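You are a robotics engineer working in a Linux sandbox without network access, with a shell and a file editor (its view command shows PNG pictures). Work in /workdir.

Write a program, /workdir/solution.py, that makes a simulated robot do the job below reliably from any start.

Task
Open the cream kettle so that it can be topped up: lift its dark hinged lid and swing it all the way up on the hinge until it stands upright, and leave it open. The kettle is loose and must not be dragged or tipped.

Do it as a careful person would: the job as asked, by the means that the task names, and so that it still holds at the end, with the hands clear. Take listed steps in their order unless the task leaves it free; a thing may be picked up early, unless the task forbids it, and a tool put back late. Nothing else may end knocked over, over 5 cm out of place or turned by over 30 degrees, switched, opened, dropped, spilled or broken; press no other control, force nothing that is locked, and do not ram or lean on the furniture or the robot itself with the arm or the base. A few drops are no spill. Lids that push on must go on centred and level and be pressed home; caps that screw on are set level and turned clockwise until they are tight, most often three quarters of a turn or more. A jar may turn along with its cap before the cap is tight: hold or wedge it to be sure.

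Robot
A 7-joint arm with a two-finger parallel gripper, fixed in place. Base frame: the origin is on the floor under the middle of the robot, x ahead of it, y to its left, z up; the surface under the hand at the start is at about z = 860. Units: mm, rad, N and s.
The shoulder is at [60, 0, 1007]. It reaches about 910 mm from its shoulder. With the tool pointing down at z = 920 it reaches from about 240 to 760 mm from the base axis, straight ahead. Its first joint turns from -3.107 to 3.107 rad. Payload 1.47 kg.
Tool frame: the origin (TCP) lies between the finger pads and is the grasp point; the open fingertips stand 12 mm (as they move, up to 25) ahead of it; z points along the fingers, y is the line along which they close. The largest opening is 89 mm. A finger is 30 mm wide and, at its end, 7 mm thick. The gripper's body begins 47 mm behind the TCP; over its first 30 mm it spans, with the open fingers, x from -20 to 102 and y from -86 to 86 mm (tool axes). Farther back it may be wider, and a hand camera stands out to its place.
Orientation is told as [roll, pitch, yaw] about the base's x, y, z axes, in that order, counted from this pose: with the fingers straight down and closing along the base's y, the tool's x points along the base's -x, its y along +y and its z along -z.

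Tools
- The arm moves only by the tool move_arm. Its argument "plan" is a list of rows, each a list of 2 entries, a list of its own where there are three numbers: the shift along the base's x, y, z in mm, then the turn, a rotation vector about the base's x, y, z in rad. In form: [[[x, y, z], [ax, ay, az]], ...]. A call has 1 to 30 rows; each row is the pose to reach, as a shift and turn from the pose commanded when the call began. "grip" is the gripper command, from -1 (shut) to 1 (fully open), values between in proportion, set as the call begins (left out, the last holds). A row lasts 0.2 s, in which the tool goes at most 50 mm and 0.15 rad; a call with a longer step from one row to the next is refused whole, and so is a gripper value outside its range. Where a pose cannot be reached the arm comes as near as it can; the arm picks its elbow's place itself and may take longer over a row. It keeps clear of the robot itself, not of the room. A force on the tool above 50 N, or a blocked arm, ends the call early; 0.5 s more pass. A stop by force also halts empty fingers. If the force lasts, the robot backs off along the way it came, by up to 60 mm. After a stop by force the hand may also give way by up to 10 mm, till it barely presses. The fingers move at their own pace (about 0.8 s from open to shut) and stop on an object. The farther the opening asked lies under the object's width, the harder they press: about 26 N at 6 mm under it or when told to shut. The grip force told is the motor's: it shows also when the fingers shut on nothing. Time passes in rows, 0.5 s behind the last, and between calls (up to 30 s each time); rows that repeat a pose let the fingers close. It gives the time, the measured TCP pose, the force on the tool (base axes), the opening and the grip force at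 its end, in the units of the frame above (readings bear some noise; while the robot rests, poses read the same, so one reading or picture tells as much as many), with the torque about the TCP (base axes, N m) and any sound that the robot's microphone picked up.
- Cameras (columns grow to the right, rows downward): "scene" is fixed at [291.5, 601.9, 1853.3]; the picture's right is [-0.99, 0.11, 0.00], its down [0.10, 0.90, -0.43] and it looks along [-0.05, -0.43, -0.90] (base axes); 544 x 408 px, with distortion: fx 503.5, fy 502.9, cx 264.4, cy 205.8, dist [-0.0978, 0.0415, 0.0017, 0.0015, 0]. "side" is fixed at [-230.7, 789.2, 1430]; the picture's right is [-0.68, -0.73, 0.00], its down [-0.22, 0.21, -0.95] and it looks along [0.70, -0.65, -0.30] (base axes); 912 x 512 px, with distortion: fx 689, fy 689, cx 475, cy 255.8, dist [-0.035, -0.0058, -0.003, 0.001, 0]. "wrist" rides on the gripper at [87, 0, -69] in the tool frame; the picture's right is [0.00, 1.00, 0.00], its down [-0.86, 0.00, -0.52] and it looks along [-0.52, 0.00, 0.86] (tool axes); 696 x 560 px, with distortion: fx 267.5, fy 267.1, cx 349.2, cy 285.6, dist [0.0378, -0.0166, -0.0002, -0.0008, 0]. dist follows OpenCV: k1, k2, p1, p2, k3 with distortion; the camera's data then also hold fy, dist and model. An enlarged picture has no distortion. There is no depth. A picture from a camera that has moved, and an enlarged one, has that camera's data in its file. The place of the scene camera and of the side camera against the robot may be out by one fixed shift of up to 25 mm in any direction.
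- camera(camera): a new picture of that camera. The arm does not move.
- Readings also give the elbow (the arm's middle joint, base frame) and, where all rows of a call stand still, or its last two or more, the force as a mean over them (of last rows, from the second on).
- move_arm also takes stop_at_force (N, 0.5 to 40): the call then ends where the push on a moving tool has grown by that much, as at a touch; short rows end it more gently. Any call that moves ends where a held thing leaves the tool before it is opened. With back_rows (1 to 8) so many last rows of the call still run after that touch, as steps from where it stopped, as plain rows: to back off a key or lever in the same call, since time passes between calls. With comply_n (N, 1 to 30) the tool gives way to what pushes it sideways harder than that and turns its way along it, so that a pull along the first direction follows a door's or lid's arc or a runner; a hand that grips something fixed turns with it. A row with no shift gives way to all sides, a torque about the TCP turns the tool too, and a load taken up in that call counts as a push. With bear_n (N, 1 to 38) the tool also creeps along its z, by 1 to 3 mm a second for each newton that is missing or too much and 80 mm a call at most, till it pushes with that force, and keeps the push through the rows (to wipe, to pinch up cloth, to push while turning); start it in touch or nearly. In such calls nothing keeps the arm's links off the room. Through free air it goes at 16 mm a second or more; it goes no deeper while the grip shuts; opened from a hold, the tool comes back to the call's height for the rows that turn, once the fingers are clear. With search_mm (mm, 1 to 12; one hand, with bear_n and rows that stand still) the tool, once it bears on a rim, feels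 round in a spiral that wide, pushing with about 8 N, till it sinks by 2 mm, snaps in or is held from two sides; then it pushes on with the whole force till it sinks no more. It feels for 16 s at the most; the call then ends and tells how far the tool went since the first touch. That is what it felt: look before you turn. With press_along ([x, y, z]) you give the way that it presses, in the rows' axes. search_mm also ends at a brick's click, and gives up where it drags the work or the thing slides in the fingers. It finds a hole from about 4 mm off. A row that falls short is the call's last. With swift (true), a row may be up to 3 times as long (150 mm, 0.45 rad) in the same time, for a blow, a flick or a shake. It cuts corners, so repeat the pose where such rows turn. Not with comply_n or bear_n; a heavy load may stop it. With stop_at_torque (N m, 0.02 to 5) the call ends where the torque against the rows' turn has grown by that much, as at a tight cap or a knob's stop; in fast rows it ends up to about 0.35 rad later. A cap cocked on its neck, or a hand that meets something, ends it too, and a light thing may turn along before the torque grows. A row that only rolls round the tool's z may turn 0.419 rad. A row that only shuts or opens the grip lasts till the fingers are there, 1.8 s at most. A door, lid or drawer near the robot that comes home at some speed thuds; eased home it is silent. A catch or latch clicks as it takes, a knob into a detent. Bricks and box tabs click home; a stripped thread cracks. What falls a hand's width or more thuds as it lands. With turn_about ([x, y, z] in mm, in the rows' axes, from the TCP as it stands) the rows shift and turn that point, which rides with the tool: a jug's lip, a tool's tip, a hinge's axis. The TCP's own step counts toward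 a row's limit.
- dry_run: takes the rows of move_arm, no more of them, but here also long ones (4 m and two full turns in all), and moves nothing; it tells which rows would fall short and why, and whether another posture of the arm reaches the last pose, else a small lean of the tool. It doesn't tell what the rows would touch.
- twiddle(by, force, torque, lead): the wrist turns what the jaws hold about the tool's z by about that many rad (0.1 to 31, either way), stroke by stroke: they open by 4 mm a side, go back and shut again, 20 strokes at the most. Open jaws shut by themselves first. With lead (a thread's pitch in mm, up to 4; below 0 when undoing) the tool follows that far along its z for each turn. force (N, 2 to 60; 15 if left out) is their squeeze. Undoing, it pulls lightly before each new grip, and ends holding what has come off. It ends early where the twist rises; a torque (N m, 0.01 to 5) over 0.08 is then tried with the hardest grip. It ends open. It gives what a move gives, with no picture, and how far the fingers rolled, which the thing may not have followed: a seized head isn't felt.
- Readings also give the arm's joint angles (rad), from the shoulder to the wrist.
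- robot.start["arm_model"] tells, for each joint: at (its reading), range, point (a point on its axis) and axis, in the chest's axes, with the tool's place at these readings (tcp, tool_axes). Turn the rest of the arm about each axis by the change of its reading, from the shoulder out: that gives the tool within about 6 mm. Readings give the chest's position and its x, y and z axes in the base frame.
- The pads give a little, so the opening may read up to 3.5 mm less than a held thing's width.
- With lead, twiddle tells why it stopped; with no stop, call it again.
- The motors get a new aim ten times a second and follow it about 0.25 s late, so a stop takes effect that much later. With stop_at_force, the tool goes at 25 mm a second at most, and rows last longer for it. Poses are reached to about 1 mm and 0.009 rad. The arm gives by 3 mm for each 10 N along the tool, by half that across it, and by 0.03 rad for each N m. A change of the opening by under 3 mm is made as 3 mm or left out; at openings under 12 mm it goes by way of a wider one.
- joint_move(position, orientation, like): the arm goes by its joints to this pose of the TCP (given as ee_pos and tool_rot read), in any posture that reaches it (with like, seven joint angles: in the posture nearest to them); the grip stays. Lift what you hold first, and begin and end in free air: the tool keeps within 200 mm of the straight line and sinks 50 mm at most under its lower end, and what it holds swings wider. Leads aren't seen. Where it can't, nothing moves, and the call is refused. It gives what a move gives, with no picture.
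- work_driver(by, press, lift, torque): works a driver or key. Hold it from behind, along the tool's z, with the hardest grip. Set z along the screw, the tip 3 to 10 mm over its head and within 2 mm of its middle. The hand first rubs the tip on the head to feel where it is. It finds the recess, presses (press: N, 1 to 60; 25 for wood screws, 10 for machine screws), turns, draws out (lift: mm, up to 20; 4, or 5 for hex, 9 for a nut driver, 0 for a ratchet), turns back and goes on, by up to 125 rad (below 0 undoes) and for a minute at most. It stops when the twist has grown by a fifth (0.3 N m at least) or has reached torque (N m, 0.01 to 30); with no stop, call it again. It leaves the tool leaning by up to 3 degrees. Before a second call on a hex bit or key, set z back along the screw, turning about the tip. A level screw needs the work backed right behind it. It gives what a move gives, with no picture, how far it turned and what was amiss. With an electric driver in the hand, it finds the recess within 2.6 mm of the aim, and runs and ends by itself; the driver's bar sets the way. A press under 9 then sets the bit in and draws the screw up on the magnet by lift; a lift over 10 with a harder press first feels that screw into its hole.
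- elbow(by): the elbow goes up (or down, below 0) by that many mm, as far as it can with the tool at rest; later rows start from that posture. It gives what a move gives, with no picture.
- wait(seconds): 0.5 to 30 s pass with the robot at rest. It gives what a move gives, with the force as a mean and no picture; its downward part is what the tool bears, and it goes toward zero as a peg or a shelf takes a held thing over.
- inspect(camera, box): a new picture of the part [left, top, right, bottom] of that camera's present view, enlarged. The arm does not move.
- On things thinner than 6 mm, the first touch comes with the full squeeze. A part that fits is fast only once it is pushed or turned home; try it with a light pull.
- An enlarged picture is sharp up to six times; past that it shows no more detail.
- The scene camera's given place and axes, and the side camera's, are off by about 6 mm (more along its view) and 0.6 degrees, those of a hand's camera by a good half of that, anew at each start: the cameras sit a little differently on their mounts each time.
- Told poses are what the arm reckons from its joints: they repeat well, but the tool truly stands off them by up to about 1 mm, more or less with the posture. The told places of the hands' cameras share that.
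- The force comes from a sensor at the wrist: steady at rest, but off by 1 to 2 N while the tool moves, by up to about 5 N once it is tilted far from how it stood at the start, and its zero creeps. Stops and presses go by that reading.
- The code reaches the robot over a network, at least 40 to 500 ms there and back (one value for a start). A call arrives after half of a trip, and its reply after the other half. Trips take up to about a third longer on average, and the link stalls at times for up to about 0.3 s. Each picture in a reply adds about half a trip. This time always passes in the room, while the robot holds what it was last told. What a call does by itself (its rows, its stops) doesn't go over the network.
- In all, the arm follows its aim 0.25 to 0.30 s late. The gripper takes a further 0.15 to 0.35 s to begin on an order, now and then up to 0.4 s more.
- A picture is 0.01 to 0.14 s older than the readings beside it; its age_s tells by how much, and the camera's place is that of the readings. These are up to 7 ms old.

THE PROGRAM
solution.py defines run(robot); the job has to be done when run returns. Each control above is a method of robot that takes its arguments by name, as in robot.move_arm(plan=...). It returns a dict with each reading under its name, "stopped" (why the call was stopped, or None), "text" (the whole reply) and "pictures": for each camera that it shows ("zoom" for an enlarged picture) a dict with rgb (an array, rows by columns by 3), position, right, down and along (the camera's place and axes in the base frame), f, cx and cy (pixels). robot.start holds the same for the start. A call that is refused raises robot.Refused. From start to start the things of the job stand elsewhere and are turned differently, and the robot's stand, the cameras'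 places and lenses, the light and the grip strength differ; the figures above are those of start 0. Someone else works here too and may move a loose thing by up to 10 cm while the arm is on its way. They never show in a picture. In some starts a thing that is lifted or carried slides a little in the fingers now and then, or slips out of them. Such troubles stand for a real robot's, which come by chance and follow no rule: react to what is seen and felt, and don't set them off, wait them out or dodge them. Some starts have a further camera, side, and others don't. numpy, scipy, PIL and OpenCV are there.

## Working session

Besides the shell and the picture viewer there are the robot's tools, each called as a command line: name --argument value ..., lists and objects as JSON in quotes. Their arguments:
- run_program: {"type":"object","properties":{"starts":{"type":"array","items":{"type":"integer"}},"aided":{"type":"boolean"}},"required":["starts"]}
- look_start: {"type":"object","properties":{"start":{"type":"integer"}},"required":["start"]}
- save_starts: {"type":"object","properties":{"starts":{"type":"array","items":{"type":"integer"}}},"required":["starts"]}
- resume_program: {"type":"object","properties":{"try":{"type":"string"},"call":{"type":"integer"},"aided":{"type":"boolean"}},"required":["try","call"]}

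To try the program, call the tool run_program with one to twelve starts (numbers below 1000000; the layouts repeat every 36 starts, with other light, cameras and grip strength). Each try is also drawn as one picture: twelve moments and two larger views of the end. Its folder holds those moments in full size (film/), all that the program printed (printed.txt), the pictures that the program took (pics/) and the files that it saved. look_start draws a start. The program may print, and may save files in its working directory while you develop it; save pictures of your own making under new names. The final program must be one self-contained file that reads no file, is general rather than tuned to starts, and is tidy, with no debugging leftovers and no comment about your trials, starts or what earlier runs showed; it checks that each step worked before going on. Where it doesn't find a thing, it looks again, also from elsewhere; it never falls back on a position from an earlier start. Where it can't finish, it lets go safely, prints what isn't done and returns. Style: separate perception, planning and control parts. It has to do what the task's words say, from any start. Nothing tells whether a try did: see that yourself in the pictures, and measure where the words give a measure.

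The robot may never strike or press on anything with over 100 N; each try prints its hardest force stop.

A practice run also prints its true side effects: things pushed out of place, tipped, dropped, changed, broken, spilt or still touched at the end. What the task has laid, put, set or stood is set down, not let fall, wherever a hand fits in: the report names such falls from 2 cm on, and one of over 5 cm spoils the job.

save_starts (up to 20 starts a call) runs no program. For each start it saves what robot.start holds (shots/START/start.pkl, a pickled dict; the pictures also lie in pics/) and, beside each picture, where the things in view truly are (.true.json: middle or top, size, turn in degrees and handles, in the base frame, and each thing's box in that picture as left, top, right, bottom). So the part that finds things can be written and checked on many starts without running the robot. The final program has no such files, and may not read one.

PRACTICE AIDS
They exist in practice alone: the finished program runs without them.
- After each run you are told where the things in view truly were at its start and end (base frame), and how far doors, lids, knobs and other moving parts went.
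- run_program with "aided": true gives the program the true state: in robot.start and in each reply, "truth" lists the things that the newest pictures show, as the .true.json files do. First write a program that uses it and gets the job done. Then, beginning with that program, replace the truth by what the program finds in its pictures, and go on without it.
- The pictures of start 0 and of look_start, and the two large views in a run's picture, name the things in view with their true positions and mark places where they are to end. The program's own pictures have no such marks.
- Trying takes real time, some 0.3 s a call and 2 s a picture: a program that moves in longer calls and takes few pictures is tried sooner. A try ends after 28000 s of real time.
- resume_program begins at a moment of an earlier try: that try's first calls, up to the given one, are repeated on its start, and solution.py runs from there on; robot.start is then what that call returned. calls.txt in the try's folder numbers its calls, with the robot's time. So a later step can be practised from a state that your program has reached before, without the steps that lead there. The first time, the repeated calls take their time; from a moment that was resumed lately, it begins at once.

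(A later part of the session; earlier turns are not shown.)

run_program --starts '[49,52,59,75,76,86]' --aided true

```text
start 49: the program ran to its end; ended at 190 s after 110 calls; force stops 0; side effects: none; picture: runs/014_start49/film.png
truly, at the start (base frame, mm): kettle lid middle [443.0, 458.0, 1059.0], turned to -0.0 degrees (shut 0.0, open 82.0); kettle middle [470.0, 448.0, 958.0], turned -18.0 degrees
truly, at the end (base frame, mm): kettle lid middle [490.0, 442.0, 1116.0], turned to 81.8 degrees (shut 0.0, open 82.0); kettle middle [469.0, 448.0, 958.0], turned -18.0 degrees; kettle switch middle [462.0, 349.0, 882.0], turned to 0.0 degrees (shut 0.0, open 14.0); salt drum lid middle [765.0, 502.0, 996.0], turned -57.0 degrees; cauldron handle middle [879.0, 331.0, 993.0], turned to -0.0 degrees (shut 0.0, open 207.0); salt drum middle [765.0, 502.0, 928.0], turned -57.0 degrees
truly, parts that move: kettle lid turns from 0 (shut) to 82 (open) degrees: -0 at the start, -0 to 82 on the way, 81.8 at the end; kettle switch turns from 0 (shut) to 14 (open) degrees: -0 at the start, -0 to -0 on the way, 0 at the end; cauldron handle turns from 0 (shut) to 207 (open) degrees: -0 at the start, -0 to -0 on the way, -0 at the end; grinder head turns from 0 (shut) to 360 (open) degrees: 0 at the start, 0 to 0 on the way, 0 at the end
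FAULTS [('slip', 0.35948854984581324), ('stop', 0.7000670009508345), ('late', 0.96)]
  wrist 436.5 458.4 858.8 y162.0 l0.6 n146 0.87
  wrist 438.1 459.2 860.4 y162.0 l-0.0 n173 0.97
 grasp [90. 48. 48.]
  wrist 438.2 459.6 861.0 y161.9 l-0.4 n150 0.94
  wrist 438.2 459.8 861.3 y161.9 l-1.0 n134 0.91
  wrist 438.4 459.5 860.5 y161.9 l-0.1 n123 0.98
  wrist 438.5 459.0 860.2 y162.3 l3.7 n189 0.99
Setback: injected slip
  wrist 438.1 459.3 861.7 y162.2 l2.5 n161 0.98
  wrist 434.9 457.2 860.4 y162.6 l2.8 n135 0.82
  wrist 436.1 457.5 862.3 y162.1 l2.4 n136 0.95
 grasp [90. 80. 80.]
  wrist 436.3 458.0 861.0 y162.4 l2.8 n131 0.90
  wrist 437.1 457.9 861.2 y162.4 l3.0 n116 0.92
  wrist 438.2 459.8 860.6 y161.9 l2.9 n63 0.95
  wrist 436.4 457.8 861.3 y162.1 l2.8 n133 0.94
Setback: injected stop
  wrist 436.3 458.0 863.3 y161.9 l2.4 n141 0.99
  wrist 436.0 456.3 860.7 y162.2 l3.6 n197 0.92
  wrist 436.8 458.0 861.2 y161.9 l2.8 n171 0.97
 grasp [90. 60. 60.]
  wrist 437.3 458.6 861.1 y161.9 l2.7 n150 0.98
  wrist 437.8 459.1 861.0 y161.8 l2.7 n138 0.95
  wrist 437.8 459.9 861.2 y161.7 l2.4 n96 1.00
  wrist 440.0 458.2 862.4 y161.4 l2.2 n139 0.91
Setback: injected late
  wrist 440.5 457.1 864.5 y161.9 l2.4 n112 0.97
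  wrist 435.4 456.6 861.0 y162.1 l3.2 n184 0.90
  wrist 437.3 459.4 860.8 y161.8 l2.4 n161 0.95
 grasp [60. 48. 48.]
  wrist 437.6 459.6 861.3 y161.9 l2.1 n154 0.94
  wrist 437.8 459.9 861.5 y161.7 l1.9 n147 0.99
  wrist 437.5 459.7 861.4 y161.8 l1.9 n129 0.99
  wrist 438.9 460.0 861.1 y161.5 l81.7 n215 0.78
  wrist 437.0 460.7 860.6 y161.6 l82.6 n235 0.89
The kettle's lid stands open.
grip:0.2 8:-0.2 grip:0.4 8:0.4 4:2.0 grip:0.3 8:0.4 grip:0.2 8:1.3 79:-0.1 80:-0.2 81:-0.3 82:-0.4 83:-0.1

start 52: the program ran to its end; ended at 200 s after 118 calls; force stops 0; side effects: none; picture: runs/014_start52/film.png
truly, at the start (base frame, mm): kettle lid middle [706.0, 3.0, 1059.0], turned to -0.0 degrees (shut 0.0, open 82.0); kettle middle [706.0, 31.0, 958.0], turned 92.0 degrees
truly, at the end (base frame, mm): kettle lid middle [704.0, 53.0, 1116.0], turned to 82.0 degrees (shut 0.0, open 82.0); kettle middle [705.0, 31.0, 958.0], turned 91.0 degrees; kettle switch middle [801.0, 57.0, 882.0], turned to 0.0 degrees (shut 0.0, open 14.0)
truly, parts that move: kettle lid turns from 0 (shut) to 82 (open) degrees: -0 at the start, -0 to 82 on the way, 82 at the end; kettle switch turns from 0 (shut) to 14 (open) degrees: -0 at the start, -0 to -0 on the way, 0 at the end; cauldron handle turns from 0 (shut) to 207 (open) degrees: -0 at the start, -0 to -0 on the way, -0 at the end; grinder head turns from 0 (shut) to 360 (open) degrees: 0 at the start, 0 to 0 on the way, 0 at the end
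FAULTS [('slip', 0.7008273482862462), ('stop', 0.6410233170352737), ('late', 0.96)]
  wrist None
  wrist 707.8 -0.4 858.3 y272.6 l-0.9 n230 0.95
  wrist 706.8 2.2 858.4 y272.1 l0.4 n163 0.93
 grasp [-45.  36.  36.]
  wrist 706.8 2.0 858.5 y272.1 l0.0 n151 0.99
  wrist 706.8 1.7 860.3 y272.1 l-0.8 n143 0.98
  wrist 707.0 1.3 860.3 y272.1 l-0.8 n138 0.89
  wrist 706.1 1.0 858.6 y271.2 l3.2 n188 0.90
Setback: injected slip
  wrist 705.3 1.2 858.0 y271.1 l3.1 n191 0.90
  wrist 701.5 -0.1 859.1 y270.9 l2.0 n266 0.98
  wrist 706.0 1.1 859.8 y271.1 l1.9 n153 0.97
 grasp [-60.  36.  36.]
  wrist 706.3 1.1 860.0 y271.2 l2.0 n145 0.99
  wrist 706.4 1.0 860.4 y271.1 l1.9 n141 1.00
  wrist 706.5 1.1 860.3 y271.1 l2.0 n136 0.97
  wrist 706.2 0.8 859.9 y270.5 l1.8 n149 1.00
Setback: injected stop
  wrist 706.4 1.1 859.3 y270.5 l1.9 n165 0.85
  wrist 699.4 -1.0 861.0 y270.0 l1.6 n267 0.97
  wrist 705.9 1.0 859.4 y270.4 l2.4 n159 0.96
 grasp [-75.  36.  36.]
  wrist 706.6 0.8 860.0 y270.5 l2.0 n148 0.99
  wrist 706.4 0.6 860.2 y270.4 l2.1 n140 1.00
  wrist 706.1 0.6 860.0 y270.4 l2.5 n136 0.99
  wrist 706.4 -1.9 858.1 y271.0 l83.4 n168 0.71
Setback: injected late
  wrist 706.7 0.1 857.4 y271.0 l82.1 n209 0.81
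  wrist 704.0 0.9 861.6 y272.2 l81.1 n275 0.85
  wrist 706.0 -2.6 858.1 y271.2 l83.6 n172 0.68
 grasp [-60.  24.  24.]
  wrist 706.1 -0.8 858.5 y271.0 l82.0 n186 0.75
  wrist 705.7 -0.5 858.8 y270.9 l81.7 n158 0.70
  wrist 705.5 -1.5 858.8 y270.7 l82.7 n138 0.70
  wrist 706.1 -0.1 858.8 y271.3 l81.8 n181 0.74
  wrist 706.0 0.9 858.0 y271.3 l80.6 n179 0.78
The kettle's lid stands open.
grip:-0.3 8:-0.2 grip:-0.4 8:-0.1 4:-2.8 grip:-0.4 8:-0.7 grip:-0.0 79:-0.5 80:-0.9 81:-0.8 82:-0.7 83:-0.2

start 59: the program ran to its end; ended at 352 s after 139 calls; force stops 0; side effects: none; picture: runs/014_start59/film.png
truly, at the start (base frame, mm): kettle lid middle [640.0, 170.0, 1059.0], turned to -0.0 degrees (shut 0.0, open 82.0); kettle middle [614.0, 160.0, 958.0], turned -159.0 degrees
truly, at the end (base frame, mm): kettle lid middle [594.0, 152.0, 1116.0], turned to 81.9 degrees (shut 0.0, open 82.0); kettle middle [614.0, 160.0, 958.0], turned -158.0 degrees; kettle switch middle [556.0, 241.0, 882.0], turned to 0.0 degrees (shut 0.0, open 14.0)
truly, parts that move: kettle lid turns from 0 (shut) to 82 (open) degrees: -0 at the start, -0 to 81.9 on the way, 81.9 at the end; kettle switch turns from 0 (shut) to 14 (open) degrees: -0 at the start, -0 to -0 on the way, 0 at the end; cauldron handle turns from 0 (shut) to 207 (open) degrees: -0 at the start, -0 to -0 on the way, -0 at the end
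FAULTS [('slip', 0.7673066328203113), ('stop', 0.7858924469810118), ('late', 0.96)]
  wrist None
  wrist 640.1 170.5 860.4 y20.7 l-0.9 n190 0.83
  wrist 643.1 170.1 860.8 y20.8 l-0.4 n170 0.82
 grasp [ 45. -24. -24.]
  wrist 643.1 170.3 860.9 y20.8 l-0.4 n154 0.77
  wrist 643.1 170.5 860.3 y20.5 l-0.2 n140 0.75
  wrist 643.0 170.6 860.4 y21.4 l-0.6 n120 0.74
  wrist None
Setback: injected slip
  wrist None
  wrist 639.4 171.1 860.9 y20.8 l0.3 n199 0.86
  wrist 643.4 169.0 860.9 y20.6 l2.6 n198 0.80
 grasp [ 60. -24. -24.]
  wrist 643.6 169.2 861.3 y20.7 l2.2 n186 0.77
  wrist 643.3 169.3 861.1 y21.1 l1.8 n181 0.74
  wrist 643.5 169.8 860.9 y21.2 l1.6 n148 0.70
  wrist 643.8 168.5 860.0 y20.5 l3.8 n204 0.77
Setback: injected stop
  wrist 644.2 170.3 860.7 y21.1 l3.0 n89 0.93
  wrist 642.4 168.9 860.5 y21.1 l2.5 n207 0.92
  wrist 643.9 173.2 861.1 y21.6 l2.9 n218 0.86
 grasp [-75. -24. -24.]
  wrist 644.1 172.5 861.8 y21.1 l1.4 n185 0.76
  wrist 644.7 172.8 861.0 y21.8 l2.6 n197 0.75
  wrist 645.0 170.3 860.5 y21.1 l-0.3 n165 0.67
  wrist 644.1 172.7 861.5 y21.4 l2.2 n191 0.79
Setback: the kettle is not where it was last seen
  wrist 642.2 172.9 862.3 y21.3 l2.8 n218 0.92
  wrist 641.7 170.4 860.3 y21.2 l2.3 n206 0.92
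  wrist 645.2 170.8 863.5 y21.2 l-0.0 n120 0.92
 grasp [-120.   24.   24.]
  wrist 644.9 170.6 861.8 y21.3 l1.6 n98 0.91
  wrist 644.8 170.5 861.5 y21.2 l1.9 n93 0.91
  wrist 645.2 170.6 861.8 y20.8 l1.9 n90 0.93
  wrist 644.4 170.8 859.4 y21.2 l75.5 n119 0.75
Setback: injected late
  wrist 644.8 170.7 858.9 y20.7 l76.6 n88 0.79
  wrist 644.8 170.6 858.9 y20.7 l76.6 n89 0.80
  wrist 644.0 171.2 858.9 y21.2 l75.9 n214 0.95
 grasp [-15.  70.  70.]
  wrist 644.1 171.2 858.8 y21.2 l76.0 n209 0.92
  wrist 644.1 171.5 859.3 y21.2 l75.7 n208 0.93
  wrist 644.0 171.0 859.3 y21.2 l75.8 n184 0.86
  wrist 643.6 171.3 859.3 y21.6 l82.8 n220 0.92
  wrist 643.8 171.5 859.0 y21.6 l82.7 n192 0.98
The kettle's lid stands open.
grip:-0.7 8:-0.3 grip:-0.5 8:1.8 4:-0.3 grip:-0.4 8:1.0 grip:-0.0 79:0.3 80:0.8 81:0.2 82:-0.3 83:0.7

start 75: the program ran to its end; ended at 321 s after 184 calls; force stops 0; side effects: none; picture: runs/014_start75/film.png
truly, at the start (base frame, mm): kettle lid middle [611.0, 370.0, 1059.0], turned to -0.0 degrees (shut 0.0, open 82.0); kettle middle [594.0, 348.0, 958.0], turned -125.0 degrees
truly, at the end (base frame, mm): kettle lid middle [582.0, 329.0, 1116.0], turned to 81.8 degrees (shut 0.0, open 82.0); kettle middle [593.0, 348.0, 958.0], turned -124.0 degrees; kettle switch middle [500.0, 382.0, 882.0], turned to 0.0 degrees (shut 0.0, open 14.0)
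truly, parts that move: kettle lid turns from 0 (shut) to 82 (open) degrees: -0 at the start, -0 to 82 on the way, 81.8 at the end; kettle switch turns from 0 (shut) to 14 (open) degrees: -0 at the start, -0 to -0 on the way, 0 at the end; cauldron handle turns from 0 (shut) to 207 (open) degrees: -0 at the start, -0 to -0 on the way, -0 at the end; grinder head turns from 0 (shut) to 360 (open) degrees: 0 at the start, 0 to 0 on the way, 0 at the end
 0.96
Setback: injected slip
  wrist 611.5 374.0 863.7 y54.2 l1.8 n166 0.98
  wrist 606.9 373.8 859.3 y54.4 l2.1 n255 0.91
  wrist 611.9 375.3 860.8 y54.2 l2.9 n146 0.97
 grasp [180.  24. -10.]
  wrist 612.1 375.1 860.8 y54.2 l2.9 n146 0.97
  wrist 612.3 375.2 861.1 y54.1 l2.6 n113 0.98
  wrist 612.1 375.2 861.1 y54.2 l2.5 n66 0.94
  wrist 611.4 375.5 860.9 y54.6 l2.8 n147 0.98
Setback: injected stop
  wrist 611.5 376.7 862.1 y54.6 l2.6 n172 0.97
  wrist 608.8 373.2 859.8 y54.8 l2.0 n238 0.96
  wrist 611.7 376.0 861.9 y54.6 l2.1 n156 0.94
 grasp [180.  36. -10.]
  wrist 611.9 375.9 862.1 y54.6 l1.8 n114 0.97
  wrist 611.6 375.6 860.9 y54.7 l2.8 n92 1.00
  wrist None
  wrist 611.8 375.7 861.4 y54.6 l2.3 n117 0.97
Setback: the hand camera does not show the kettle
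  wrist 611.7 376.8 861.8 y54.6 l2.6 n175 0.91
  wrist 607.6 373.6 859.5 y54.7 l2.6 n239 0.93
  wrist 611.8 376.0 861.8 y54.6 l1.9 n158 0.92
 grasp [180.  36.   5.]
  wrist 611.6 376.0 861.7 y54.6 l2.3 n113 0.97
  wrist 611.8 375.3 861.0 y54.6 l2.8 n92 0.99
  wrist None
  wrist 611.6 375.8 861.6 y54.6 l2.1 n114 0.97
Setback: the hand camera does not show the kettle
  wrist 612.1 376.7 861.5 y54.6 l2.6 n175 0.92
  wrist 606.6 374.5 859.4 y54.9 l2.3 n255 0.91
  wrist 611.5 375.6 860.8 y54.6 l2.8 n148 0.98
 grasp [-180.   24.   24.]
  wrist 611.4 375.7 861.0 y54.6 l2.8 n145 0.99
  wrist 611.7 375.6 860.9 y54.6 l2.5 n114 0.98
  wrist 611.7 375.7 861.2 y55.6 l2.7 n62 0.95
  wrist 610.9 374.9 860.9 y55.2 l75.1 n141 0.79
Setback: injected late
  wrist 611.6 375.5 861.7 y55.0 l77.8 n111 0.96
  wrist 614.4 375.1 856.6 y55.2 l73.9 n233 0.89
  wrist 612.2 373.8 859.3 y54.9 l75.4 n182 0.77
 grasp [-30.  24.  24.]
  wrist 612.1 375.1 860.4 y55.2 l72.4 n178 0.75
  wrist 612.3 373.9 859.7 y54.9 l75.0 n168 0.73
  wrist 612.1 373.8 859.3 y55.0 l74.9 n150 0.70
  wrist 610.5 372.8 861.0 y55.1 l77.2 n191 0.81
Setback: the lid was left short of upright
  wrist 612.3 374.1 858.8 y55.1 l82.8 n129 0.80
  wrist 612.2 373.9 858.1 y55.5 l81.1 n227 0.88
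  wrist 612.0 373.2 859.6 y55.1 l81.2 n169 0.75
 grasp [-15.  24.  24.]
  wrist 611.9 373.2 859.7 y55.1 l81.2 n164 0.72
  wrist 612.1 373.4 859.7 y55.0 l81.4 n151 0.72
  wrist 611.7 373.4 860.0 y55.1 l81.2 n140 0.78
  wrist 612.1 373.2 859.8 y55.3 l81.4 n165 0.73
  wrist 610.9 372.0 859.0 y55.4 l80.3 n104 0.73
The kettle's lid stands open.
grip:0.4 8:0.8 grip:0.5 8:1.0 4:-0.3 grip:0.0 8:1.2 grip:0.6 79:0.4 80:0.7 81:1.3 82:0.9 83:2.8 grip:0.8 79:0.3 80:0.9 81:0.6 82:1.9 83:3.4

start 76: the program ran to its end; ended at 177 s after 108 calls; force stops 0; side effects: none; picture: runs/014_start76/film.png
truly, at the start (base frame, mm): kettle lid middle [387.0, 483.0, 1059.0], turned to -0.0 degrees (shut 0.0, open 82.0); kettle middle [413.0, 495.0, 958.0], turned 24.0 degrees
truly, at the end (base frame, mm): kettle lid middle [432.0, 504.0, 1116.0], turned to 82.0 degrees (shut 0.0, open 82.0); kettle middle [413.0, 494.0, 958.0], turned 25.0 degrees; salt drum lid middle [801.0, 467.0, 996.0], turned -57.0 degrees; kettle switch middle [476.0, 417.0, 882.0], turned to 0.0 degrees (shut 0.0, open 14.0); salt drum middle [801.0, 467.0, 928.0], turned -57.0 degrees
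truly, parts that move: kettle lid turns from 0 (shut) to 82 (open) degrees: -0 at the start, -0 to 82 on the way, 82 at the end; kettle switch turns from 0 (shut) to 14 (open) degrees: -0 at the start, -0 to -0 on the way, 0 at the end; grinder head turns from 0 (shut) to 360 (open) degrees: 0 at the start, 0 to 0 on the way, 0 at the end
FAULTS [('slip', 0.5782573924214205), ('stop', 0.8588441794051811), ('late', 0.96)]
  wrist 381.3 480.2 858.4 y204.2 l1.1 n131 0.93
  wrist 382.3 480.9 859.7 y204.5 l0.2 n138 0.94
 grasp [75. 80. 80.]
  wrist 382.2 480.8 860.2 y204.6 l-0.0 n120 0.92
  wrist 381.8 480.8 860.9 y204.3 l-0.6 n112 0.92
  wrist 382.2 482.3 859.7 y204.0 l-0.4 n71 1.00
  wrist 382.4 480.0 860.8 y204.4 l2.2 n193 0.92
Setback: injected slip
  wrist 382.0 481.1 860.6 y204.3 l2.8 n165 1.00
  wrist 381.2 479.8 859.8 y204.3 l2.3 n143 0.97
  wrist 381.0 478.5 861.0 y204.7 l2.5 n153 0.96
 grasp [60. 80. 80.]
  wrist 380.8 478.6 860.9 y204.8 l2.4 n141 0.95
  wrist 380.9 479.5 861.6 y204.5 l1.8 n108 0.95
  wrist 382.6 481.9 859.1 y204.6 l3.4 n85 0.99
  wrist 381.4 478.3 861.3 y205.1 l2.2 n132 0.93
Setback: injected stop
  wrist 381.5 478.6 862.1 y204.8 l1.3 n136 0.97
  wrist 381.4 478.1 860.8 y205.4 l3.2 n150 1.00
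  wrist 381.7 476.9 862.4 y205.5 l2.4 n129 0.94
 grasp [75. 90. 90.]
  wrist 381.8 477.0 861.8 y205.6 l2.0 n131 0.92
  wrist 381.6 477.8 861.5 y205.3 l2.2 n105 0.83
  wrist 383.2 480.4 859.2 y205.4 l4.1 n67 1.00
  wrist 380.8 481.2 859.5 y205.4 l76.0 n204 0.89
Setback: injected late
  wrist 380.6 481.3 859.1 y205.3 l76.0 n187 1.00
  wrist 387.2 481.5 856.0 y205.1 l75.5 n196 0.90
  wrist 381.3 482.2 860.4 y204.5 l75.2 n209 0.77
 grasp [60. 90. 90.]
  wrist 381.2 480.5 858.8 y205.6 l76.2 n197 0.88
  wrist 381.0 480.7 858.7 y205.4 l76.2 n187 0.88
  wrist 381.8 479.9 859.0 y205.7 l76.4 n166 0.91
  wrist 381.3 479.7 859.5 y205.8 l83.2 n204 0.89
  wrist 382.1 479.4 860.2 y205.8 l83.3 n201 0.98
The kettle's lid stands open.
grip:-0.0 8:1.2 grip:-0.3 8:0.8 4:-1.8 grip:-0.0 8:0.8 grip:-0.8 79:-0.4 80:-0.7 81:-0.6 82:-1.3 83:-0.6

start 86: the program ran to its end; ended at 177 s after 118 calls; force stops 0; side effects: none; picture: runs/014_start86/film.png
truly, at the start (base frame, mm): kettle lid middle [397.0, 394.0, 1059.0], turned to -0.0 degrees (shut 0.0, open 82.0); kettle middle [418.0, 412.0, 958.0], turned 42.0 degrees
truly, at the end (base frame, mm): kettle lid middle [435.0, 427.0, 1116.0], turned to 82.0 degrees (shut 0.0, open 82.0); kettle middle [419.0, 412.0, 958.0], turned 43.0 degrees; kettle switch middle [502.0, 357.0, 882.0], turned to 0.0 degrees (shut 0.0, open 14.0)
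truly, parts that move: kettle lid turns from 0 (shut) to 82 (open) degrees: -0 at the start, -0 to 82 on the way, 82 at the end; kettle switch turns from 0 (shut) to 14 (open) degrees: -0 at the start, -0 to -0 on the way, 0 at the end; cauldron handle turns from 0 (shut) to 207 (open) degrees: -0 at the start, -0 to -0 on the way, -0 at the end; grinder head turns from 0 (shut) to 360 (open) degrees: 0 at the start, 0 to 0 on the way, 0 at the end
FAULTS [('slip', 0.40229727704241247), ('stop', 0.4804154546056534), ('late', 0.96)]
  wrist 394.6 391.6 860.7 y221.7 l0.6 n107 0.88
  wrist 393.7 392.0 860.4 y222.4 l-0.1 n138 0.99
 grasp [45. 86. 96.]
  wrist 393.6 391.9 860.1 y222.3 l-0.1 n107 0.89
  wrist 393.8 391.9 859.9 y222.1 l-0.2 n105 0.99
  wrist 394.0 392.5 859.7 y222.2 l-0.0 n73 1.00
  wrist 393.7 389.7 861.4 y221.6 l2.0 n179 0.99
Setback: injected slip
  wrist 394.1 389.7 861.8 y221.5 l1.8 n118 1.00
  wrist 392.4 390.3 860.9 y221.3 l3.6 n146 0.99
  wrist 393.7 388.5 861.8 y221.9 l2.4 n118 0.98
 grasp [60. 90. 90.]
  wrist 393.4 387.9 861.8 y222.0 l2.0 n111 0.87
  wrist 393.1 389.1 861.5 y221.8 l2.1 n113 0.95
  wrist 394.7 391.3 859.1 y222.2 l4.2 n67 0.99
  wrist 393.9 388.0 861.4 y222.1 l2.2 n122 0.92
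Setback: injected stop
  wrist 393.8 390.2 860.7 y221.6 l2.5 n101 0.99
  wrist 394.5 390.0 861.1 y221.7 l1.8 n150 0.96
  wrist 394.2 387.8 862.8 y222.2 l2.4 n131 0.96
 grasp [75. 90. 90.]
  wrist 394.0 387.4 861.6 y222.2 l1.9 n134 0.93
  wrist 394.2 388.6 861.8 y222.2 l2.4 n107 0.86
  wrist 395.5 390.7 859.6 y222.6 l4.2 n67 1.00
  wrist 393.4 390.5 859.5 y222.7 l75.7 n186 0.82
Setback: injected late
  wrist 392.7 390.0 860.0 y222.8 l76.1 n217 0.90
  wrist 399.5 392.3 856.2 y221.9 l75.4 n175 0.80
  wrist 393.0 390.0 858.0 y222.1 l76.5 n170 0.87
 grasp [  0. 100. 100.]
  wrist 393.0 389.9 858.3 y222.1 l76.6 n169 0.88
  wrist 393.2 390.1 858.9 y222.1 l76.5 n149 0.91
  wrist 393.3 390.6 859.3 y222.1 l77.1 n152 1.00
  wrist 393.5 390.4 858.4 y222.7 l83.3 n167 0.89
  wrist 395.3 391.1 856.0 y222.4 l80.7 n178 0.84
The kettle's lid stands open.
grip:-2.5 8:-1.7 grip:-3.0 8:-4.2 4:-4.7 grip:-3.2 8:-2.4 grip:-0.4 79:-0.7 80:-0.6 81:-0.9 82:0.2 83:-0.2
```

```bash
cd /workdir; ls; ls dev; wc -l dev/sol.py; cat dev/build.sh
```

```text
__pycache__
dev
pics
runs
shots
solution.py
start0
build.sh
calib.py
common.py
harness.py
kin.py
m0.png
m1.png
mont.py
rect.py
show.py
sol.py
sol_v1.py
t_close.py
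t_draw.py
t_false.py
t_force.py
t_map.py
t_moved.py
t_plan.py
t_start.py
t_things.py
x_catch.py
x_moved.py
x_slip.py
905 dev/sol.py
#!/bin/bash
# build.sh [extra]
cd /workdir
if [ -n "$1" ]; then (cat dev/sol.py; sed -e "/#EXTRA/{r dev/$1" -e 'd}' dev/harness.py) > solution.py; else cat dev/sol.py dev/harness.py > solution.py; fi
python -m py_compile solution.py && echo built
```

```bash
cd /workdir; sed -n 1,480p dev/sol.py
```

```text
"""Open the hinged lid of a loose kettle and leave it standing upright.

Perception fits the outline of a kettle model to the pictures, planning picks a
hold on the lid's knob that the arm can carry round the hinge, and control
makes the moves and checks each one. Units are mm, rad and N; poses are 4x4.
"""
from collections import Counter, namedtuple
from itertools import cycle, product

import cv2
import numpy as np
from scipy.ndimage import maximum_filter
from scipy.spatial import ConvexHull
from scipy.spatial.transform import Rotation

# =============================================================================
# Geometry of the kettle and the hand
# =============================================================================

DEG = np.pi / 180
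TABLE_HEIGHT = 860.0
FINGERS_DOWN = np.diag([-1.0, 1.0, -1.0, 1.0])


def shifted(shift):
    pose = np.eye(4)
    pose[:3, 3] = shift
    return pose


def turned(rotvec):
    pose = np.eye(4)
    pose[:3, :3] = Rotation.from_rotvec(rotvec).as_matrix()
    return pose


def carry(pose, points):
    return np.asarray(points) @ pose[:3, :3].T + pose[:3, 3]


def unit(vectors):
    return vectors / np.maximum(np.linalg.norm(vectors, axis=-1, keepdims=True), 1e-9)


def step_between(start, end):
    """Shift and rotation vector, in base axes, from one pose to another."""
    turn = Rotation.from_matrix(end[:3, :3] @ start[:3, :3].T).as_rotvec()
    return end[:3, 3] - start[:3, 3], turn


class Solid:
    """A convex part. Its tone is "dark", "cream" or None (no dependable colour)."""

    def __init__(self, points, tone=None, on_lid=False):
        hull = ConvexHull(points)
        self.corners = hull.points[hull.vertices]
        self.middle = self.corners.mean(0)
        self.radius = np.linalg.norm(self.corners - self.middle, axis=1).max()
        faces = np.unique(hull.equations.round(5), axis=0)
        self.normals, self.offsets = faces[:, :3], faces[:, 3]
        self.tone, self.on_lid = tone, on_lid

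    def gap(self, points, limit):
        """A lower bound on the distance to the nearest of the points, up to limit."""
        near = points[np.linalg.norm(points - self.middle, axis=1) < self.radius + limit]
        return (near @ self.normals.T + self.offsets).max(1).min(initial=limit)

    def entry(self, eye, targets, swell=0.0):
        """Where rays enter the part: 0 at the eye, 1 at the target, inf for a miss."""
        slope = (targets - eye) @ self.normals.T
        along = (swell - self.offsets - self.normals @ eye) / np.where(slope == 0, 1e-9, slope)
        enters = np.where(slope < 0, along, 0).max(1)
        leaves = np.where(slope >= 0, along, np.inf).min(1)
        return np.where(enters < leaves, enters, np.inf)

    def silhouette(self, eye, spacing):
        """Evenly spaced points on the outline seen from eye, and their outward directions."""
        sight = self.middle - eye
        flat = (self.corners - eye) @ np.linalg.svd(sight[None])[2].T
        flat = flat[:, 1:] / flat[:, :1] * np.linalg.norm(sight)
        first = ConvexHull(flat).vertices
        second = np.roll(first, -1)
        ends = np.r_[0, np.cumsum(np.linalg.norm(flat[second] - flat[first], axis=1))]
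        stations = np.arange(spacing / 2, ends[-1], spacing)
        side = np.searchsorted(ends, stations) - 1
        share = (stations - ends[side]) / np.diff(ends)[side]
        edge = self.corners[second[side]] - self.corners[first[side]]
        points = self.corners[first[side]] + share[:, None] * edge
        return points, outward_of(points, edge, eye, self.middle)


def outward_of(points, edge, eye, inside):
    """Directions across an edge and across the line of sight, away from inside."""
    across = unit(np.cross(edge, points - eye))
    return across * np.sign(((points - inside) * across).sum(1, keepdims=True))


def revolve(profile, x=0.0, sides=60):
    """Points of a body turned about an upright axis at x, from (radius, height) pairs."""
    angles = np.linspace(0, 2 * np.pi, sides, endpoint=False)
    return np.array([(x + r * np.cos(a), r * np.sin(a), z) for r, z in profile for a in angles])


def tube(path, depth, width):
    """Point sets of the straight pieces of an oval tube along a path in the xz plane."""
    runs = unit(np.diff(path, axis=0))
    headings = unit(np.vstack([runs[:1], runs[1:] + runs[:-1], runs[-1:]]))
    angles = np.linspace(0, 2 * np.pi, 20, endpoint=False)
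    rings = [[(x - depth * dz * np.cos(a), width * np.sin(a), z + depth * dx * np.cos(a))
              for a in angles] for (x, z), (dx, dz) in zip(path, headings)]
    return [near + far for near, far in zip(rings, rings[1:])]


def lid_shape():
    """A shallow dome, cut off straight on the spout's side."""
    dome = revolve([(58.7, 196.0), (58.7, 199.7), (55.7, 202.7), (35, 205.5), (8, 207)])
    dome[:, 0] = np.minimum(dome[:, 0], 0.729 * np.hypot(dome[:, 0], dome[:, 1]))
    return dome


# Kettle frame: origin under the body's axis, x toward the spout, z up.
HINGE = np.array([-61.5, 0.0, 199.0])
KNOB = np.array([12.8, 0.0, 222.0])
RIM_HEIGHT, RIM_RADIUS, SHUT_HEIGHT = 198.0, 58.0, 227.0
LID_FREE = 8 * DEG       # clear of its catch
LID_STAYS = 72 * DEG     # any lower, and it falls shut when let go
LID_UPRIGHT = 79 * DEG   # at its stop, as far as the hand camera can tell
LID_OPEN = 82 * DEG      # at its stop
KNOB_WIDTHS = (19.0, 29.0)

KNOB_HEAD = Solid(revolve([(7, 217), (11, 219), (12, 222), (11, 225), (8, 226.5)], KNOB[0], 24),
                  "dark", on_lid=True)
LID = Solid(lid_shape(), "dark", on_lid=True)
HINGE_PIN = Solid(revolve([(3.4, -13.8), (3.4, 13.8)], sides=16)[:, [0, 2, 1]] + HINGE, "dark")
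MOUTH = Solid(revolve([(56.5, 195), (56.5, 196)]), "dark")
BODY = Solid(revolve([(78.3, 22.5), (69.6, 105), (60.1, 193)]), "cream")
FOOT = Solid(revolve([(78, 0), (78, 16)], sides=36))
SPOUT = Solid([(x, side * y, z) for x, y in [(80, 5), (75, 13), (54, 29), (41, 40)]
               for side in (-1, 1) for z in (193, 196.5)] + [(62, 0, 150)])
HANDLE = [Solid(piece, "dark") for piece in tube(
    [(-55.1, 176.5), (-98.3, 181.0), (-109.7, 175.8), (-117.0, 168.4), (-121.5, 157.9),
     (-125.8, 68.7), (-121.5, 57.8), (-115.9, 50.2), (-106.1, 45.4), (-70.1, 35.5)], 10.7, 11.4)]
KETTLE_PARTS = [KNOB_HEAD, LID, HINGE_PIN, MOUTH, BODY, FOOT, SPOUT] + HANDLE


class Kettle(namedtuple("Kettle", "x y z yaw lid")):
    """Where the kettle stands and how far its lid is open."""

    def frame(self, on_lid=False):
        body = shifted(self[:3]) @ turned([0, 0, self.yaw])
        if on_lid:
            return body @ shifted(HINGE) @ turned([0, -self.lid, 0]) @ shifted(-HINGE)
        return body

    def with_lid(self, angle):
        return self._replace(lid=angle)

    def knob(self):
        return carry(self.frame(on_lid=True), KNOB)

    def gap(self, points, limit, but=None):
        """How near the points come to the kettle, up to limit, leaving out one part."""
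        local = {lid: carry(np.linalg.inv(self.frame(lid)), points) for lid in (False, True)}
        return min(part.gap(local[part.on_lid], limit) for part in KETTLE_PARTS if part is not but)

    def distance_to(self, other):
        """How far the knob or the hinge lies from that of another estimate."""
        here, there = (carry(k.frame(on_lid=True), [KNOB, HINGE]) for k in (self, other))
        return np.linalg.norm(here - there, axis=1).max()


def block(front, back, spacing=9.0):
    """Points on the faces of a tapered block; each end is (x from, x to, y from, y to, z)."""
    ends = np.array([front, back], float)
    sizes = [np.ptp(ends[:, 0:2]), np.ptp(ends[:, 2:4]), np.ptp(ends[:, 4])]
    grid = np.array(list(product(*(np.linspace(0, 1, int(s / spacing) + 2) for s in sizes))))
    u, v, w = grid[((grid == 0) | (grid == 1)).any(1)].T
    x0, x1, y0, y1, z = (ends[0] + w[:, None] * (ends[1] - ends[0])).T
    return np.column_stack([x0 + u * (x1 - x0), y0 + v * (y1 - y0), z])


def both_sides(*blocks):
    return [points * [1, side, 1] for points in blocks for side in (-1, 1)]


# The hand, in the tool frame.
OPEN_FINGERS = both_sides(block((-15, 15, 44, 52, 12), (-15, 15, 44, 58, -30)),
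                          block((-18, 18, 47, 72, -27), (-18, 18, 30, 86, -70)))
SHUT_FINGERS = both_sides(block((-15, 15, 12, 36, 25), (-15, 15, 12, 44, -17), 5.0),
                          block((-18, 18, 15, 60, -15), (-18, 18, 15, 70, -50)))
PALM = block((-21, 21, -40, 40, -45), (-38, 38, -56, 56, -95))
WRIST = block((-38, 38, -56, 56, -95), (-50, 50, -56, 56, -290), 16.0)
HAND_CAMERA = block((70, 115, -20, 20, -55), (35, 115, -20, 20, -135), 12.0)
OPEN_HAND = np.vstack(OPEN_FINGERS + [PALM, WRIST, HAND_CAMERA])
WORKING_HAND = np.vstack([OPEN_HAND] + SHUT_FINGERS)
HAND_IN_VIEW = [Solid(points) for points in OPEN_FINGERS + [PALM]]

# Straight edges of a fully open finger that the hand camera sees against the room.
FINGER_MIDDLE = np.array([0.0, 48.0, -8.0])
FINGER_EDGES = [((15, 52.0, -1), (15, 52.0, 10), 6), ((15, 48, 11.3), (15, 50.3, 11.3), 3),
                ((12, 44.4, 11.3), (-11, 44.4, 11.3), 10),
                ((-14.5, 44.4, 8), (-14.5, 44.4, -24), 16)]


# =============================================================================
# Perception
# =============================================================================

# Mixes of red, green and blue that rise on leaving a part of the given tone.
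CONTRAST = {"dark": (1.0, 0.0, -0.5), "cream": (0.6, 0.0, -1.0)}
OUTLINE_SPACING = {"dark": 3.0, "cream": 8.0}
EDGE_STRENGTH = 14.0
EDGE_NOISE = 0.6
HAND_MOUNT_SPREAD = np.repeat([3.0, 0.005], 3)
ROOM_MOUNT_SPREAD = np.repeat([15.0, 0.01], 3)
KETTLE_SPREAD = np.array([40.0, 40.0, 8.0, 0.3, 0.05])
SEARCH_SPAN = 1000.0
# How many points of the outline, and what share of them, have to lie on an edge.
LEAST_MATCHED, FAIR_SHARE, SURE_SHARE = 50, 0.55, 0.85

Outline = namedtuple("Outline", "points outward contrast on_lid")
Sighting = namedtuple("Sighting", "kettle matched share")


def join_outlines(pieces):
    return Outline(*(np.concatenate(column) for column in zip(*pieces)))


def sample(image, pixels):
    """Colours at a 2D array of pixel positions."""
    return cv2.remap(image, pixels.astype(np.float32), None, cv2.INTER_CUBIC,
                     borderMode=cv2.BORDER_REPLICATE)


def camera_pose(picture):
    axes = np.column_stack([picture["right"], picture["down"], picture["along"]])
    return shifted(picture["position"]) @ turned(Rotation.from_matrix(axes).as_rotvec())


class View:
    """A picture with its lens and place. A mount is a small correction to that place."""

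    def __init__(self, picture, mount_spread=HAND_MOUNT_SPREAD):
        self.image = cv2.GaussianBlur(np.asarray(picture["rgb"], np.float32), (0, 0), 0.6)
        self.told = camera_pose(picture)
        self.focal = np.array([picture["f"], picture.get("fy", picture["f"])])
        self.centre = np.array([picture["cx"], picture["cy"]])
        self.distortion = picture.get("dist", np.zeros(5))
        self.mount = np.zeros(6)
        self.mount_certainty = np.diag(mount_spread ** -2)
        self.tool = None

    def pose(self, mount=None):
        mount = self.mount if mount is None else mount
        return self.told @ shifted(mount[:3]) @ turned(mount[3:])

    def pixels(self, points, mount=None):
        local = carry(np.linalg.inv(self.pose(mount)), points)
        depth = np.maximum(local[..., 2], 1.0)
        x, y = local[..., 0] / depth, local[..., 1] / depth
        k1, k2, p1, p2, k3 = self.distortion
        r2 = np.minimum(x * x + y * y, 3.0)
        gain = 1 + r2 * (k1 + r2 * (k2 + r2 * k3))
        bent = np.stack([x * gain + 2 * p1 * x * y + p2 * (r2 + 2 * x * x),
                         y * gain + 2 * p2 * x * y + p1 * (r2 + 2 * y * y)], axis=-1)
        return self.centre + self.focal * bent

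    def shows(self, pixels):
        height, width = self.image.shape[:2]
        return ((pixels > 3) & (pixels < [width - 4, height - 4])).all(-1)

    def find_edges(self, pixels, normals, contrast, reach):
        """Offsets along the normals to the strongest fitting edge, and where there is one."""
        offsets = np.arange(-reach - 1, reach + 1.01, 0.25)
        lines = pixels[:, None] + offsets[:, None] * normals[:, None]
        sideways = normals[:, None, ::-1] * [-1, 1]
        colours = np.mean([sample(self.image, lines + s * sideways) for s in (-1.5, 0, 1.5)], 0)
        profile = (colours * contrast[:, None]).sum(2)
        rise, offsets = profile[:, 8:] - profile[:, :-8], offsets[4:-4]
        peak = rise.argmax(1)
        inner = np.clip(peak, 1, len(offsets) - 2)
        before, top, after = (rise[np.arange(len(rise)), inner + k] for k in (-1, 0, 1))
        fraction = 0.5 * (before - after) / np.minimum(before - 2 * top + after, -1e-6)
        found = (peak == inner) & (top > EDGE_STRENGTH)
        return offsets[inner] + 0.25 * np.clip(fraction, -1, 1), found


def fit_outline(view, trace, project, guess, certainty, reaches):
    """Pull a model onto a picture's edges by robust least squares, coarse to fine.

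    trace(state) gives the model's outline and project(state, outline, margin) its
    pixels. Returns the state, its information matrix, and which of the outline's
    points lie on an edge.
    """
    state, information, matched = guess.copy(), certainty, np.zeros(1, bool)
    nudges = 1e-3 * np.diag(np.diag(certainty) ** -0.5)
    for reach in reaches:
        outline = trace(state)
        if len(outline.points) < 12:
            return state, certainty, np.zeros(1, bool)
        pixels = project(state, outline, 0.0)
        normals = unit(project(state, outline, 0.5) - pixels)
        offsets, found = view.find_edges(pixels, normals, outline.contrast, reach)
        slopes = np.column_stack([
            ((project(state + nudge, outline, 0.0) - pixels) * normals).sum(1) / nudge.sum()
            for nudge in nudges])
        change = np.zeros_like(state)
        for tolerance in np.geomspace(reach, reach / 5, 6):
            weights = found / (1 + ((slopes @ change - offsets) / tolerance) ** 2)
            weighted = slopes.T * weights / max(EDGE_NOISE, reach / 3) ** 2
            information = weighted @ slopes + certainty
            change = np.linalg.solve(information, weighted @ offsets + certainty @ (guess - state))
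        state = state + change
        matched = found & (np.abs(slopes @ change - offsets) < 0.6 * reach)
    return state, information, matched


def fit_mount(view):
    """The hand camera's true seat, from the open fingers in a view posed in the tool frame."""
    eye, pieces = view.told[:3, 3], []
    for (first, last, count), side in product(FINGER_EDGES, ([1, -1, 1], [1, 1, 1])):
        points = np.linspace(first, last, count) * side
        outward = outward_of(points, points[-1] - points[0], eye, FINGER_MIDDLE * side)
        pieces.append((points, outward, [CONTRAST["dark"]] * count, [False] * count))
    fingers = join_outlines(pieces)

    def project(mount, outline, margin):
        return view.pixels(outline.points + margin * outline.outward, mount)

    mount, certainty, matched = fit_outline(view, lambda _: fingers, project, view.mount,
                                            view.mount_certainty, (22, 12, 6, 3, 2))
    return (mount, certainty) if matched.mean() > 0.5 else (view.mount, view.mount_certainty)


def kettle_outline(view, kettle, mount=None):
    """The kettle's edges that this view shows against a background of another tone."""
    eye = view.pose(mount)[:3, 3]
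    to_room = {lid: kettle.frame(lid) for lid in (False, True)}
    to_part = {lid: np.linalg.inv(frame) for lid, frame in to_room.items()}
    pieces = []
    for part in KETTLE_PARTS:
        if part.tone:
            points, outward = part.silhouette(carry(to_part[part.on_lid], eye),
                                              OUTLINE_SPACING[part.tone])
            pieces.append((points, outward, [CONTRAST[part.tone]] * len(points),
                           [part.on_lid] * len(points)))
    outline = join_outlines(pieces)
    keep = view.shows(view.pixels(outline_in_room(kettle, outline, 0.0)))
    for margin in (0.5, 3.0):
        beside = outline_in_room(kettle, outline, margin)
        entries = np.array([part.entry(carry(to_part[part.on_lid], eye),
                                       carry(to_part[part.on_lid], beside))
                            for part in KETTLE_PARTS])
        before_body = (entries.argmin(0) == KETTLE_PARTS.index(BODY)) & (entries.min(0) > 0.99)
        keep &= np.isinf(entries.min(0)) | before_body
    if view.tool is not None:
        to_tool = np.linalg.inv(view.tool)
        targets = carry(to_tool, outline_in_room(kettle, outline, 0.0))
        for part in HAND_IN_VIEW:
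            keep &= np.isinf(part.entry(carry(to_tool, eye), targets, swell=2.0))
    return Outline(*(column[keep] for column in outline))


def outline_in_room(kettle, outline, margin):
    points = outline.points + margin * outline.outward
    return np.where(outline.on_lid[:, None], carry(kettle.frame(on_lid=True), points),
                    carry(kettle.frame(), points))


def fit_kettle(view, guess):
    """Refine a rough pose of the kettle and tell how well the picture bears it out."""
    def trace(state):
        return kettle_outline(view, Kettle(*state[:5]), state[5:])

    def project(state, outline, margin):
        return view.pixels(outline_in_room(Kettle(*state[:5]), outline, margin), state[5:])

    certainty = np.diag(np.r_[KETTLE_SPREAD ** -2, np.zeros(6)])
    certainty[5:, 5:] = view.mount_certainty
    pixels_per_mm = view.focal[0] / np.linalg.norm(guess.knob() - view.told[:3, 3])
    reaches = [max(2.0, round(mm * pixels_per_mm)) for mm in (14, 9, 5, 2.5, 1, 1)]
    state, _, matched = fit_outline(view, trace, project, np.r_[guess, view.mount],
                                    certainty, reaches)
    return Sighting(Kettle(*state[:5]), matched.sum(), matched.mean())


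def dark_discs(view, count=5):
    """Places on the table over which a dark disc of the rim's size and height shows."""
    steps = np.arange(-SEARCH_SPAN, SEARCH_SPAN, 6.0)
    places = np.stack(np.meshgrid(steps, steps, [TABLE_HEIGHT]), axis=-1)[:, :, 0]
    shade = cv2.GaussianBlur(view.image @ np.float32(CONTRAST["dark"]), (0, 0), 1.0)
    shade = np.log(np.maximum(shade, 0) + 25)
    score = np.zeros(places.shape[:2])
    for ring in revolve([(RIM_RADIUS - 9, RIM_HEIGHT), (RIM_RADIUS + 10, RIM_HEIGHT)],
                        sides=16).reshape(2, -1, 3).swapaxes(0, 1):
        inner, outer = (view.pixels(places + offset) for offset in ring)
        rise = np.clip(sample(shade, outer) - sample(shade, inner), -0.5, 1.0)
        score += rise * (view.shows(inner) & view.shows(outer))
    peaks = (score == maximum_filter(score, 11)) & (score > 3)
    return places[peaks][np.argsort(-score[peaks])[:count]]


def likeliest_heading(view, place, lid):
    """The kettle near a place whose outline separates the picture's tones best."""
    nearby = np.array(list(product(range(-12, 13, 4), range(-12, 13, 4), [0])))
    best, best_score = Kettle(*place, 0.0, lid), -np.inf
    for yaw in np.arange(0, 360, 10) * DEG:
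        kettle = Kettle(*place, yaw, lid)
        outline = kettle_outline(view, kettle)
        if len(outline.points) == 0:
            continue
        inner, outer = (
            sample(view.image, view.pixels(outline_in_room(kettle, outline, m) + nearby[:, None]))
            for m in (-7.0, 7.0))
        rise = ((outer - inner) * outline.contrast).sum(2)
        scores = (np.clip(rise / 70, 0, 1) - 0.5).sum(1)
        if scores.max() > best_score:
            best, best_score = Kettle(*(place + nearby[scores.argmax()]), yaw, lid), scores.max()
    return best


def guesses(view, expected):
    """Rough poses of the kettle, shut and open: first the expected place, then likely ones."""
    lids = (0.0, LID_OPEN)
    if expected is not None:
        yield [expected.with_lid(lid) for lid in lids]
    for place in dark_discs(view):
        yield [likeliest_heading(view, place, lid) for lid in lids]


def merit(sighting, expected):
    """How much of the outline is borne out. In doubt, the lid counts as unchanged."""
    unchanged = expected is not None and abs(sighting.kettle.lid - expected.lid) < LID_OPEN / 2
    return sighting.matched * sighting.share ** 2 * (1.25 if unchanged else 1.0)


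def find_kettle(view, expected=None):
    """The sighting that explains the picture best, or None if none is convincing."""
    convincing, best = [], None
    for pair in guesses(view, expected):
        sightings = (fit_kettle(view, guess) for guess in pair)
        convincing += [s for s in sightings if s.matched >= LEAST_MATCHED and s.share >= FAIR_SHARE]
        best = max(convincing, key=lambda s: merit(s, expected), default=None)
        if best and best.share >= SURE_SHARE:
            break
    return best


class Cameras:
    """Turns pictures into views, and keeps the hand camera calibrated on the open fingers."""

    def __init__(self, start_picture, start_tool):
        self.seat = np.linalg.inv(start_tool) @ camera_pose(start_picture)
        self.hand_images = [View(start_picture).image]

    def hand_view(self, picture):
        """The fingers keep their place in the picture, so a mean picture shows them best."""
        view, fingers = View(picture), View(picture)
        self.hand_images.append(view.image)
        fingers.image, fingers.told = np.mean(self.hand_images, axis=0), self.seat
        view.mount, view.mount_certainty = fit_mount(fingers)
        view.tool = view.told @ np.linalg.inv(self.seat)
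        return view

    def view(self, camera, picture):
        return self.hand_view(picture) if camera == "wrist" else View(picture, ROOM_MOUNT_SPREAD)


# =============================================================================
# Planning
# =============================================================================

STAND_OFF = 50.0
OVERSWING = 1 * DEG
LENGTH_SCALE = 300.0
JOINT_MARGIN = 0.12

Station = namedtuple("Station", "pose joints")
Plan = namedtuple("Plan", "grasp lookout")
```

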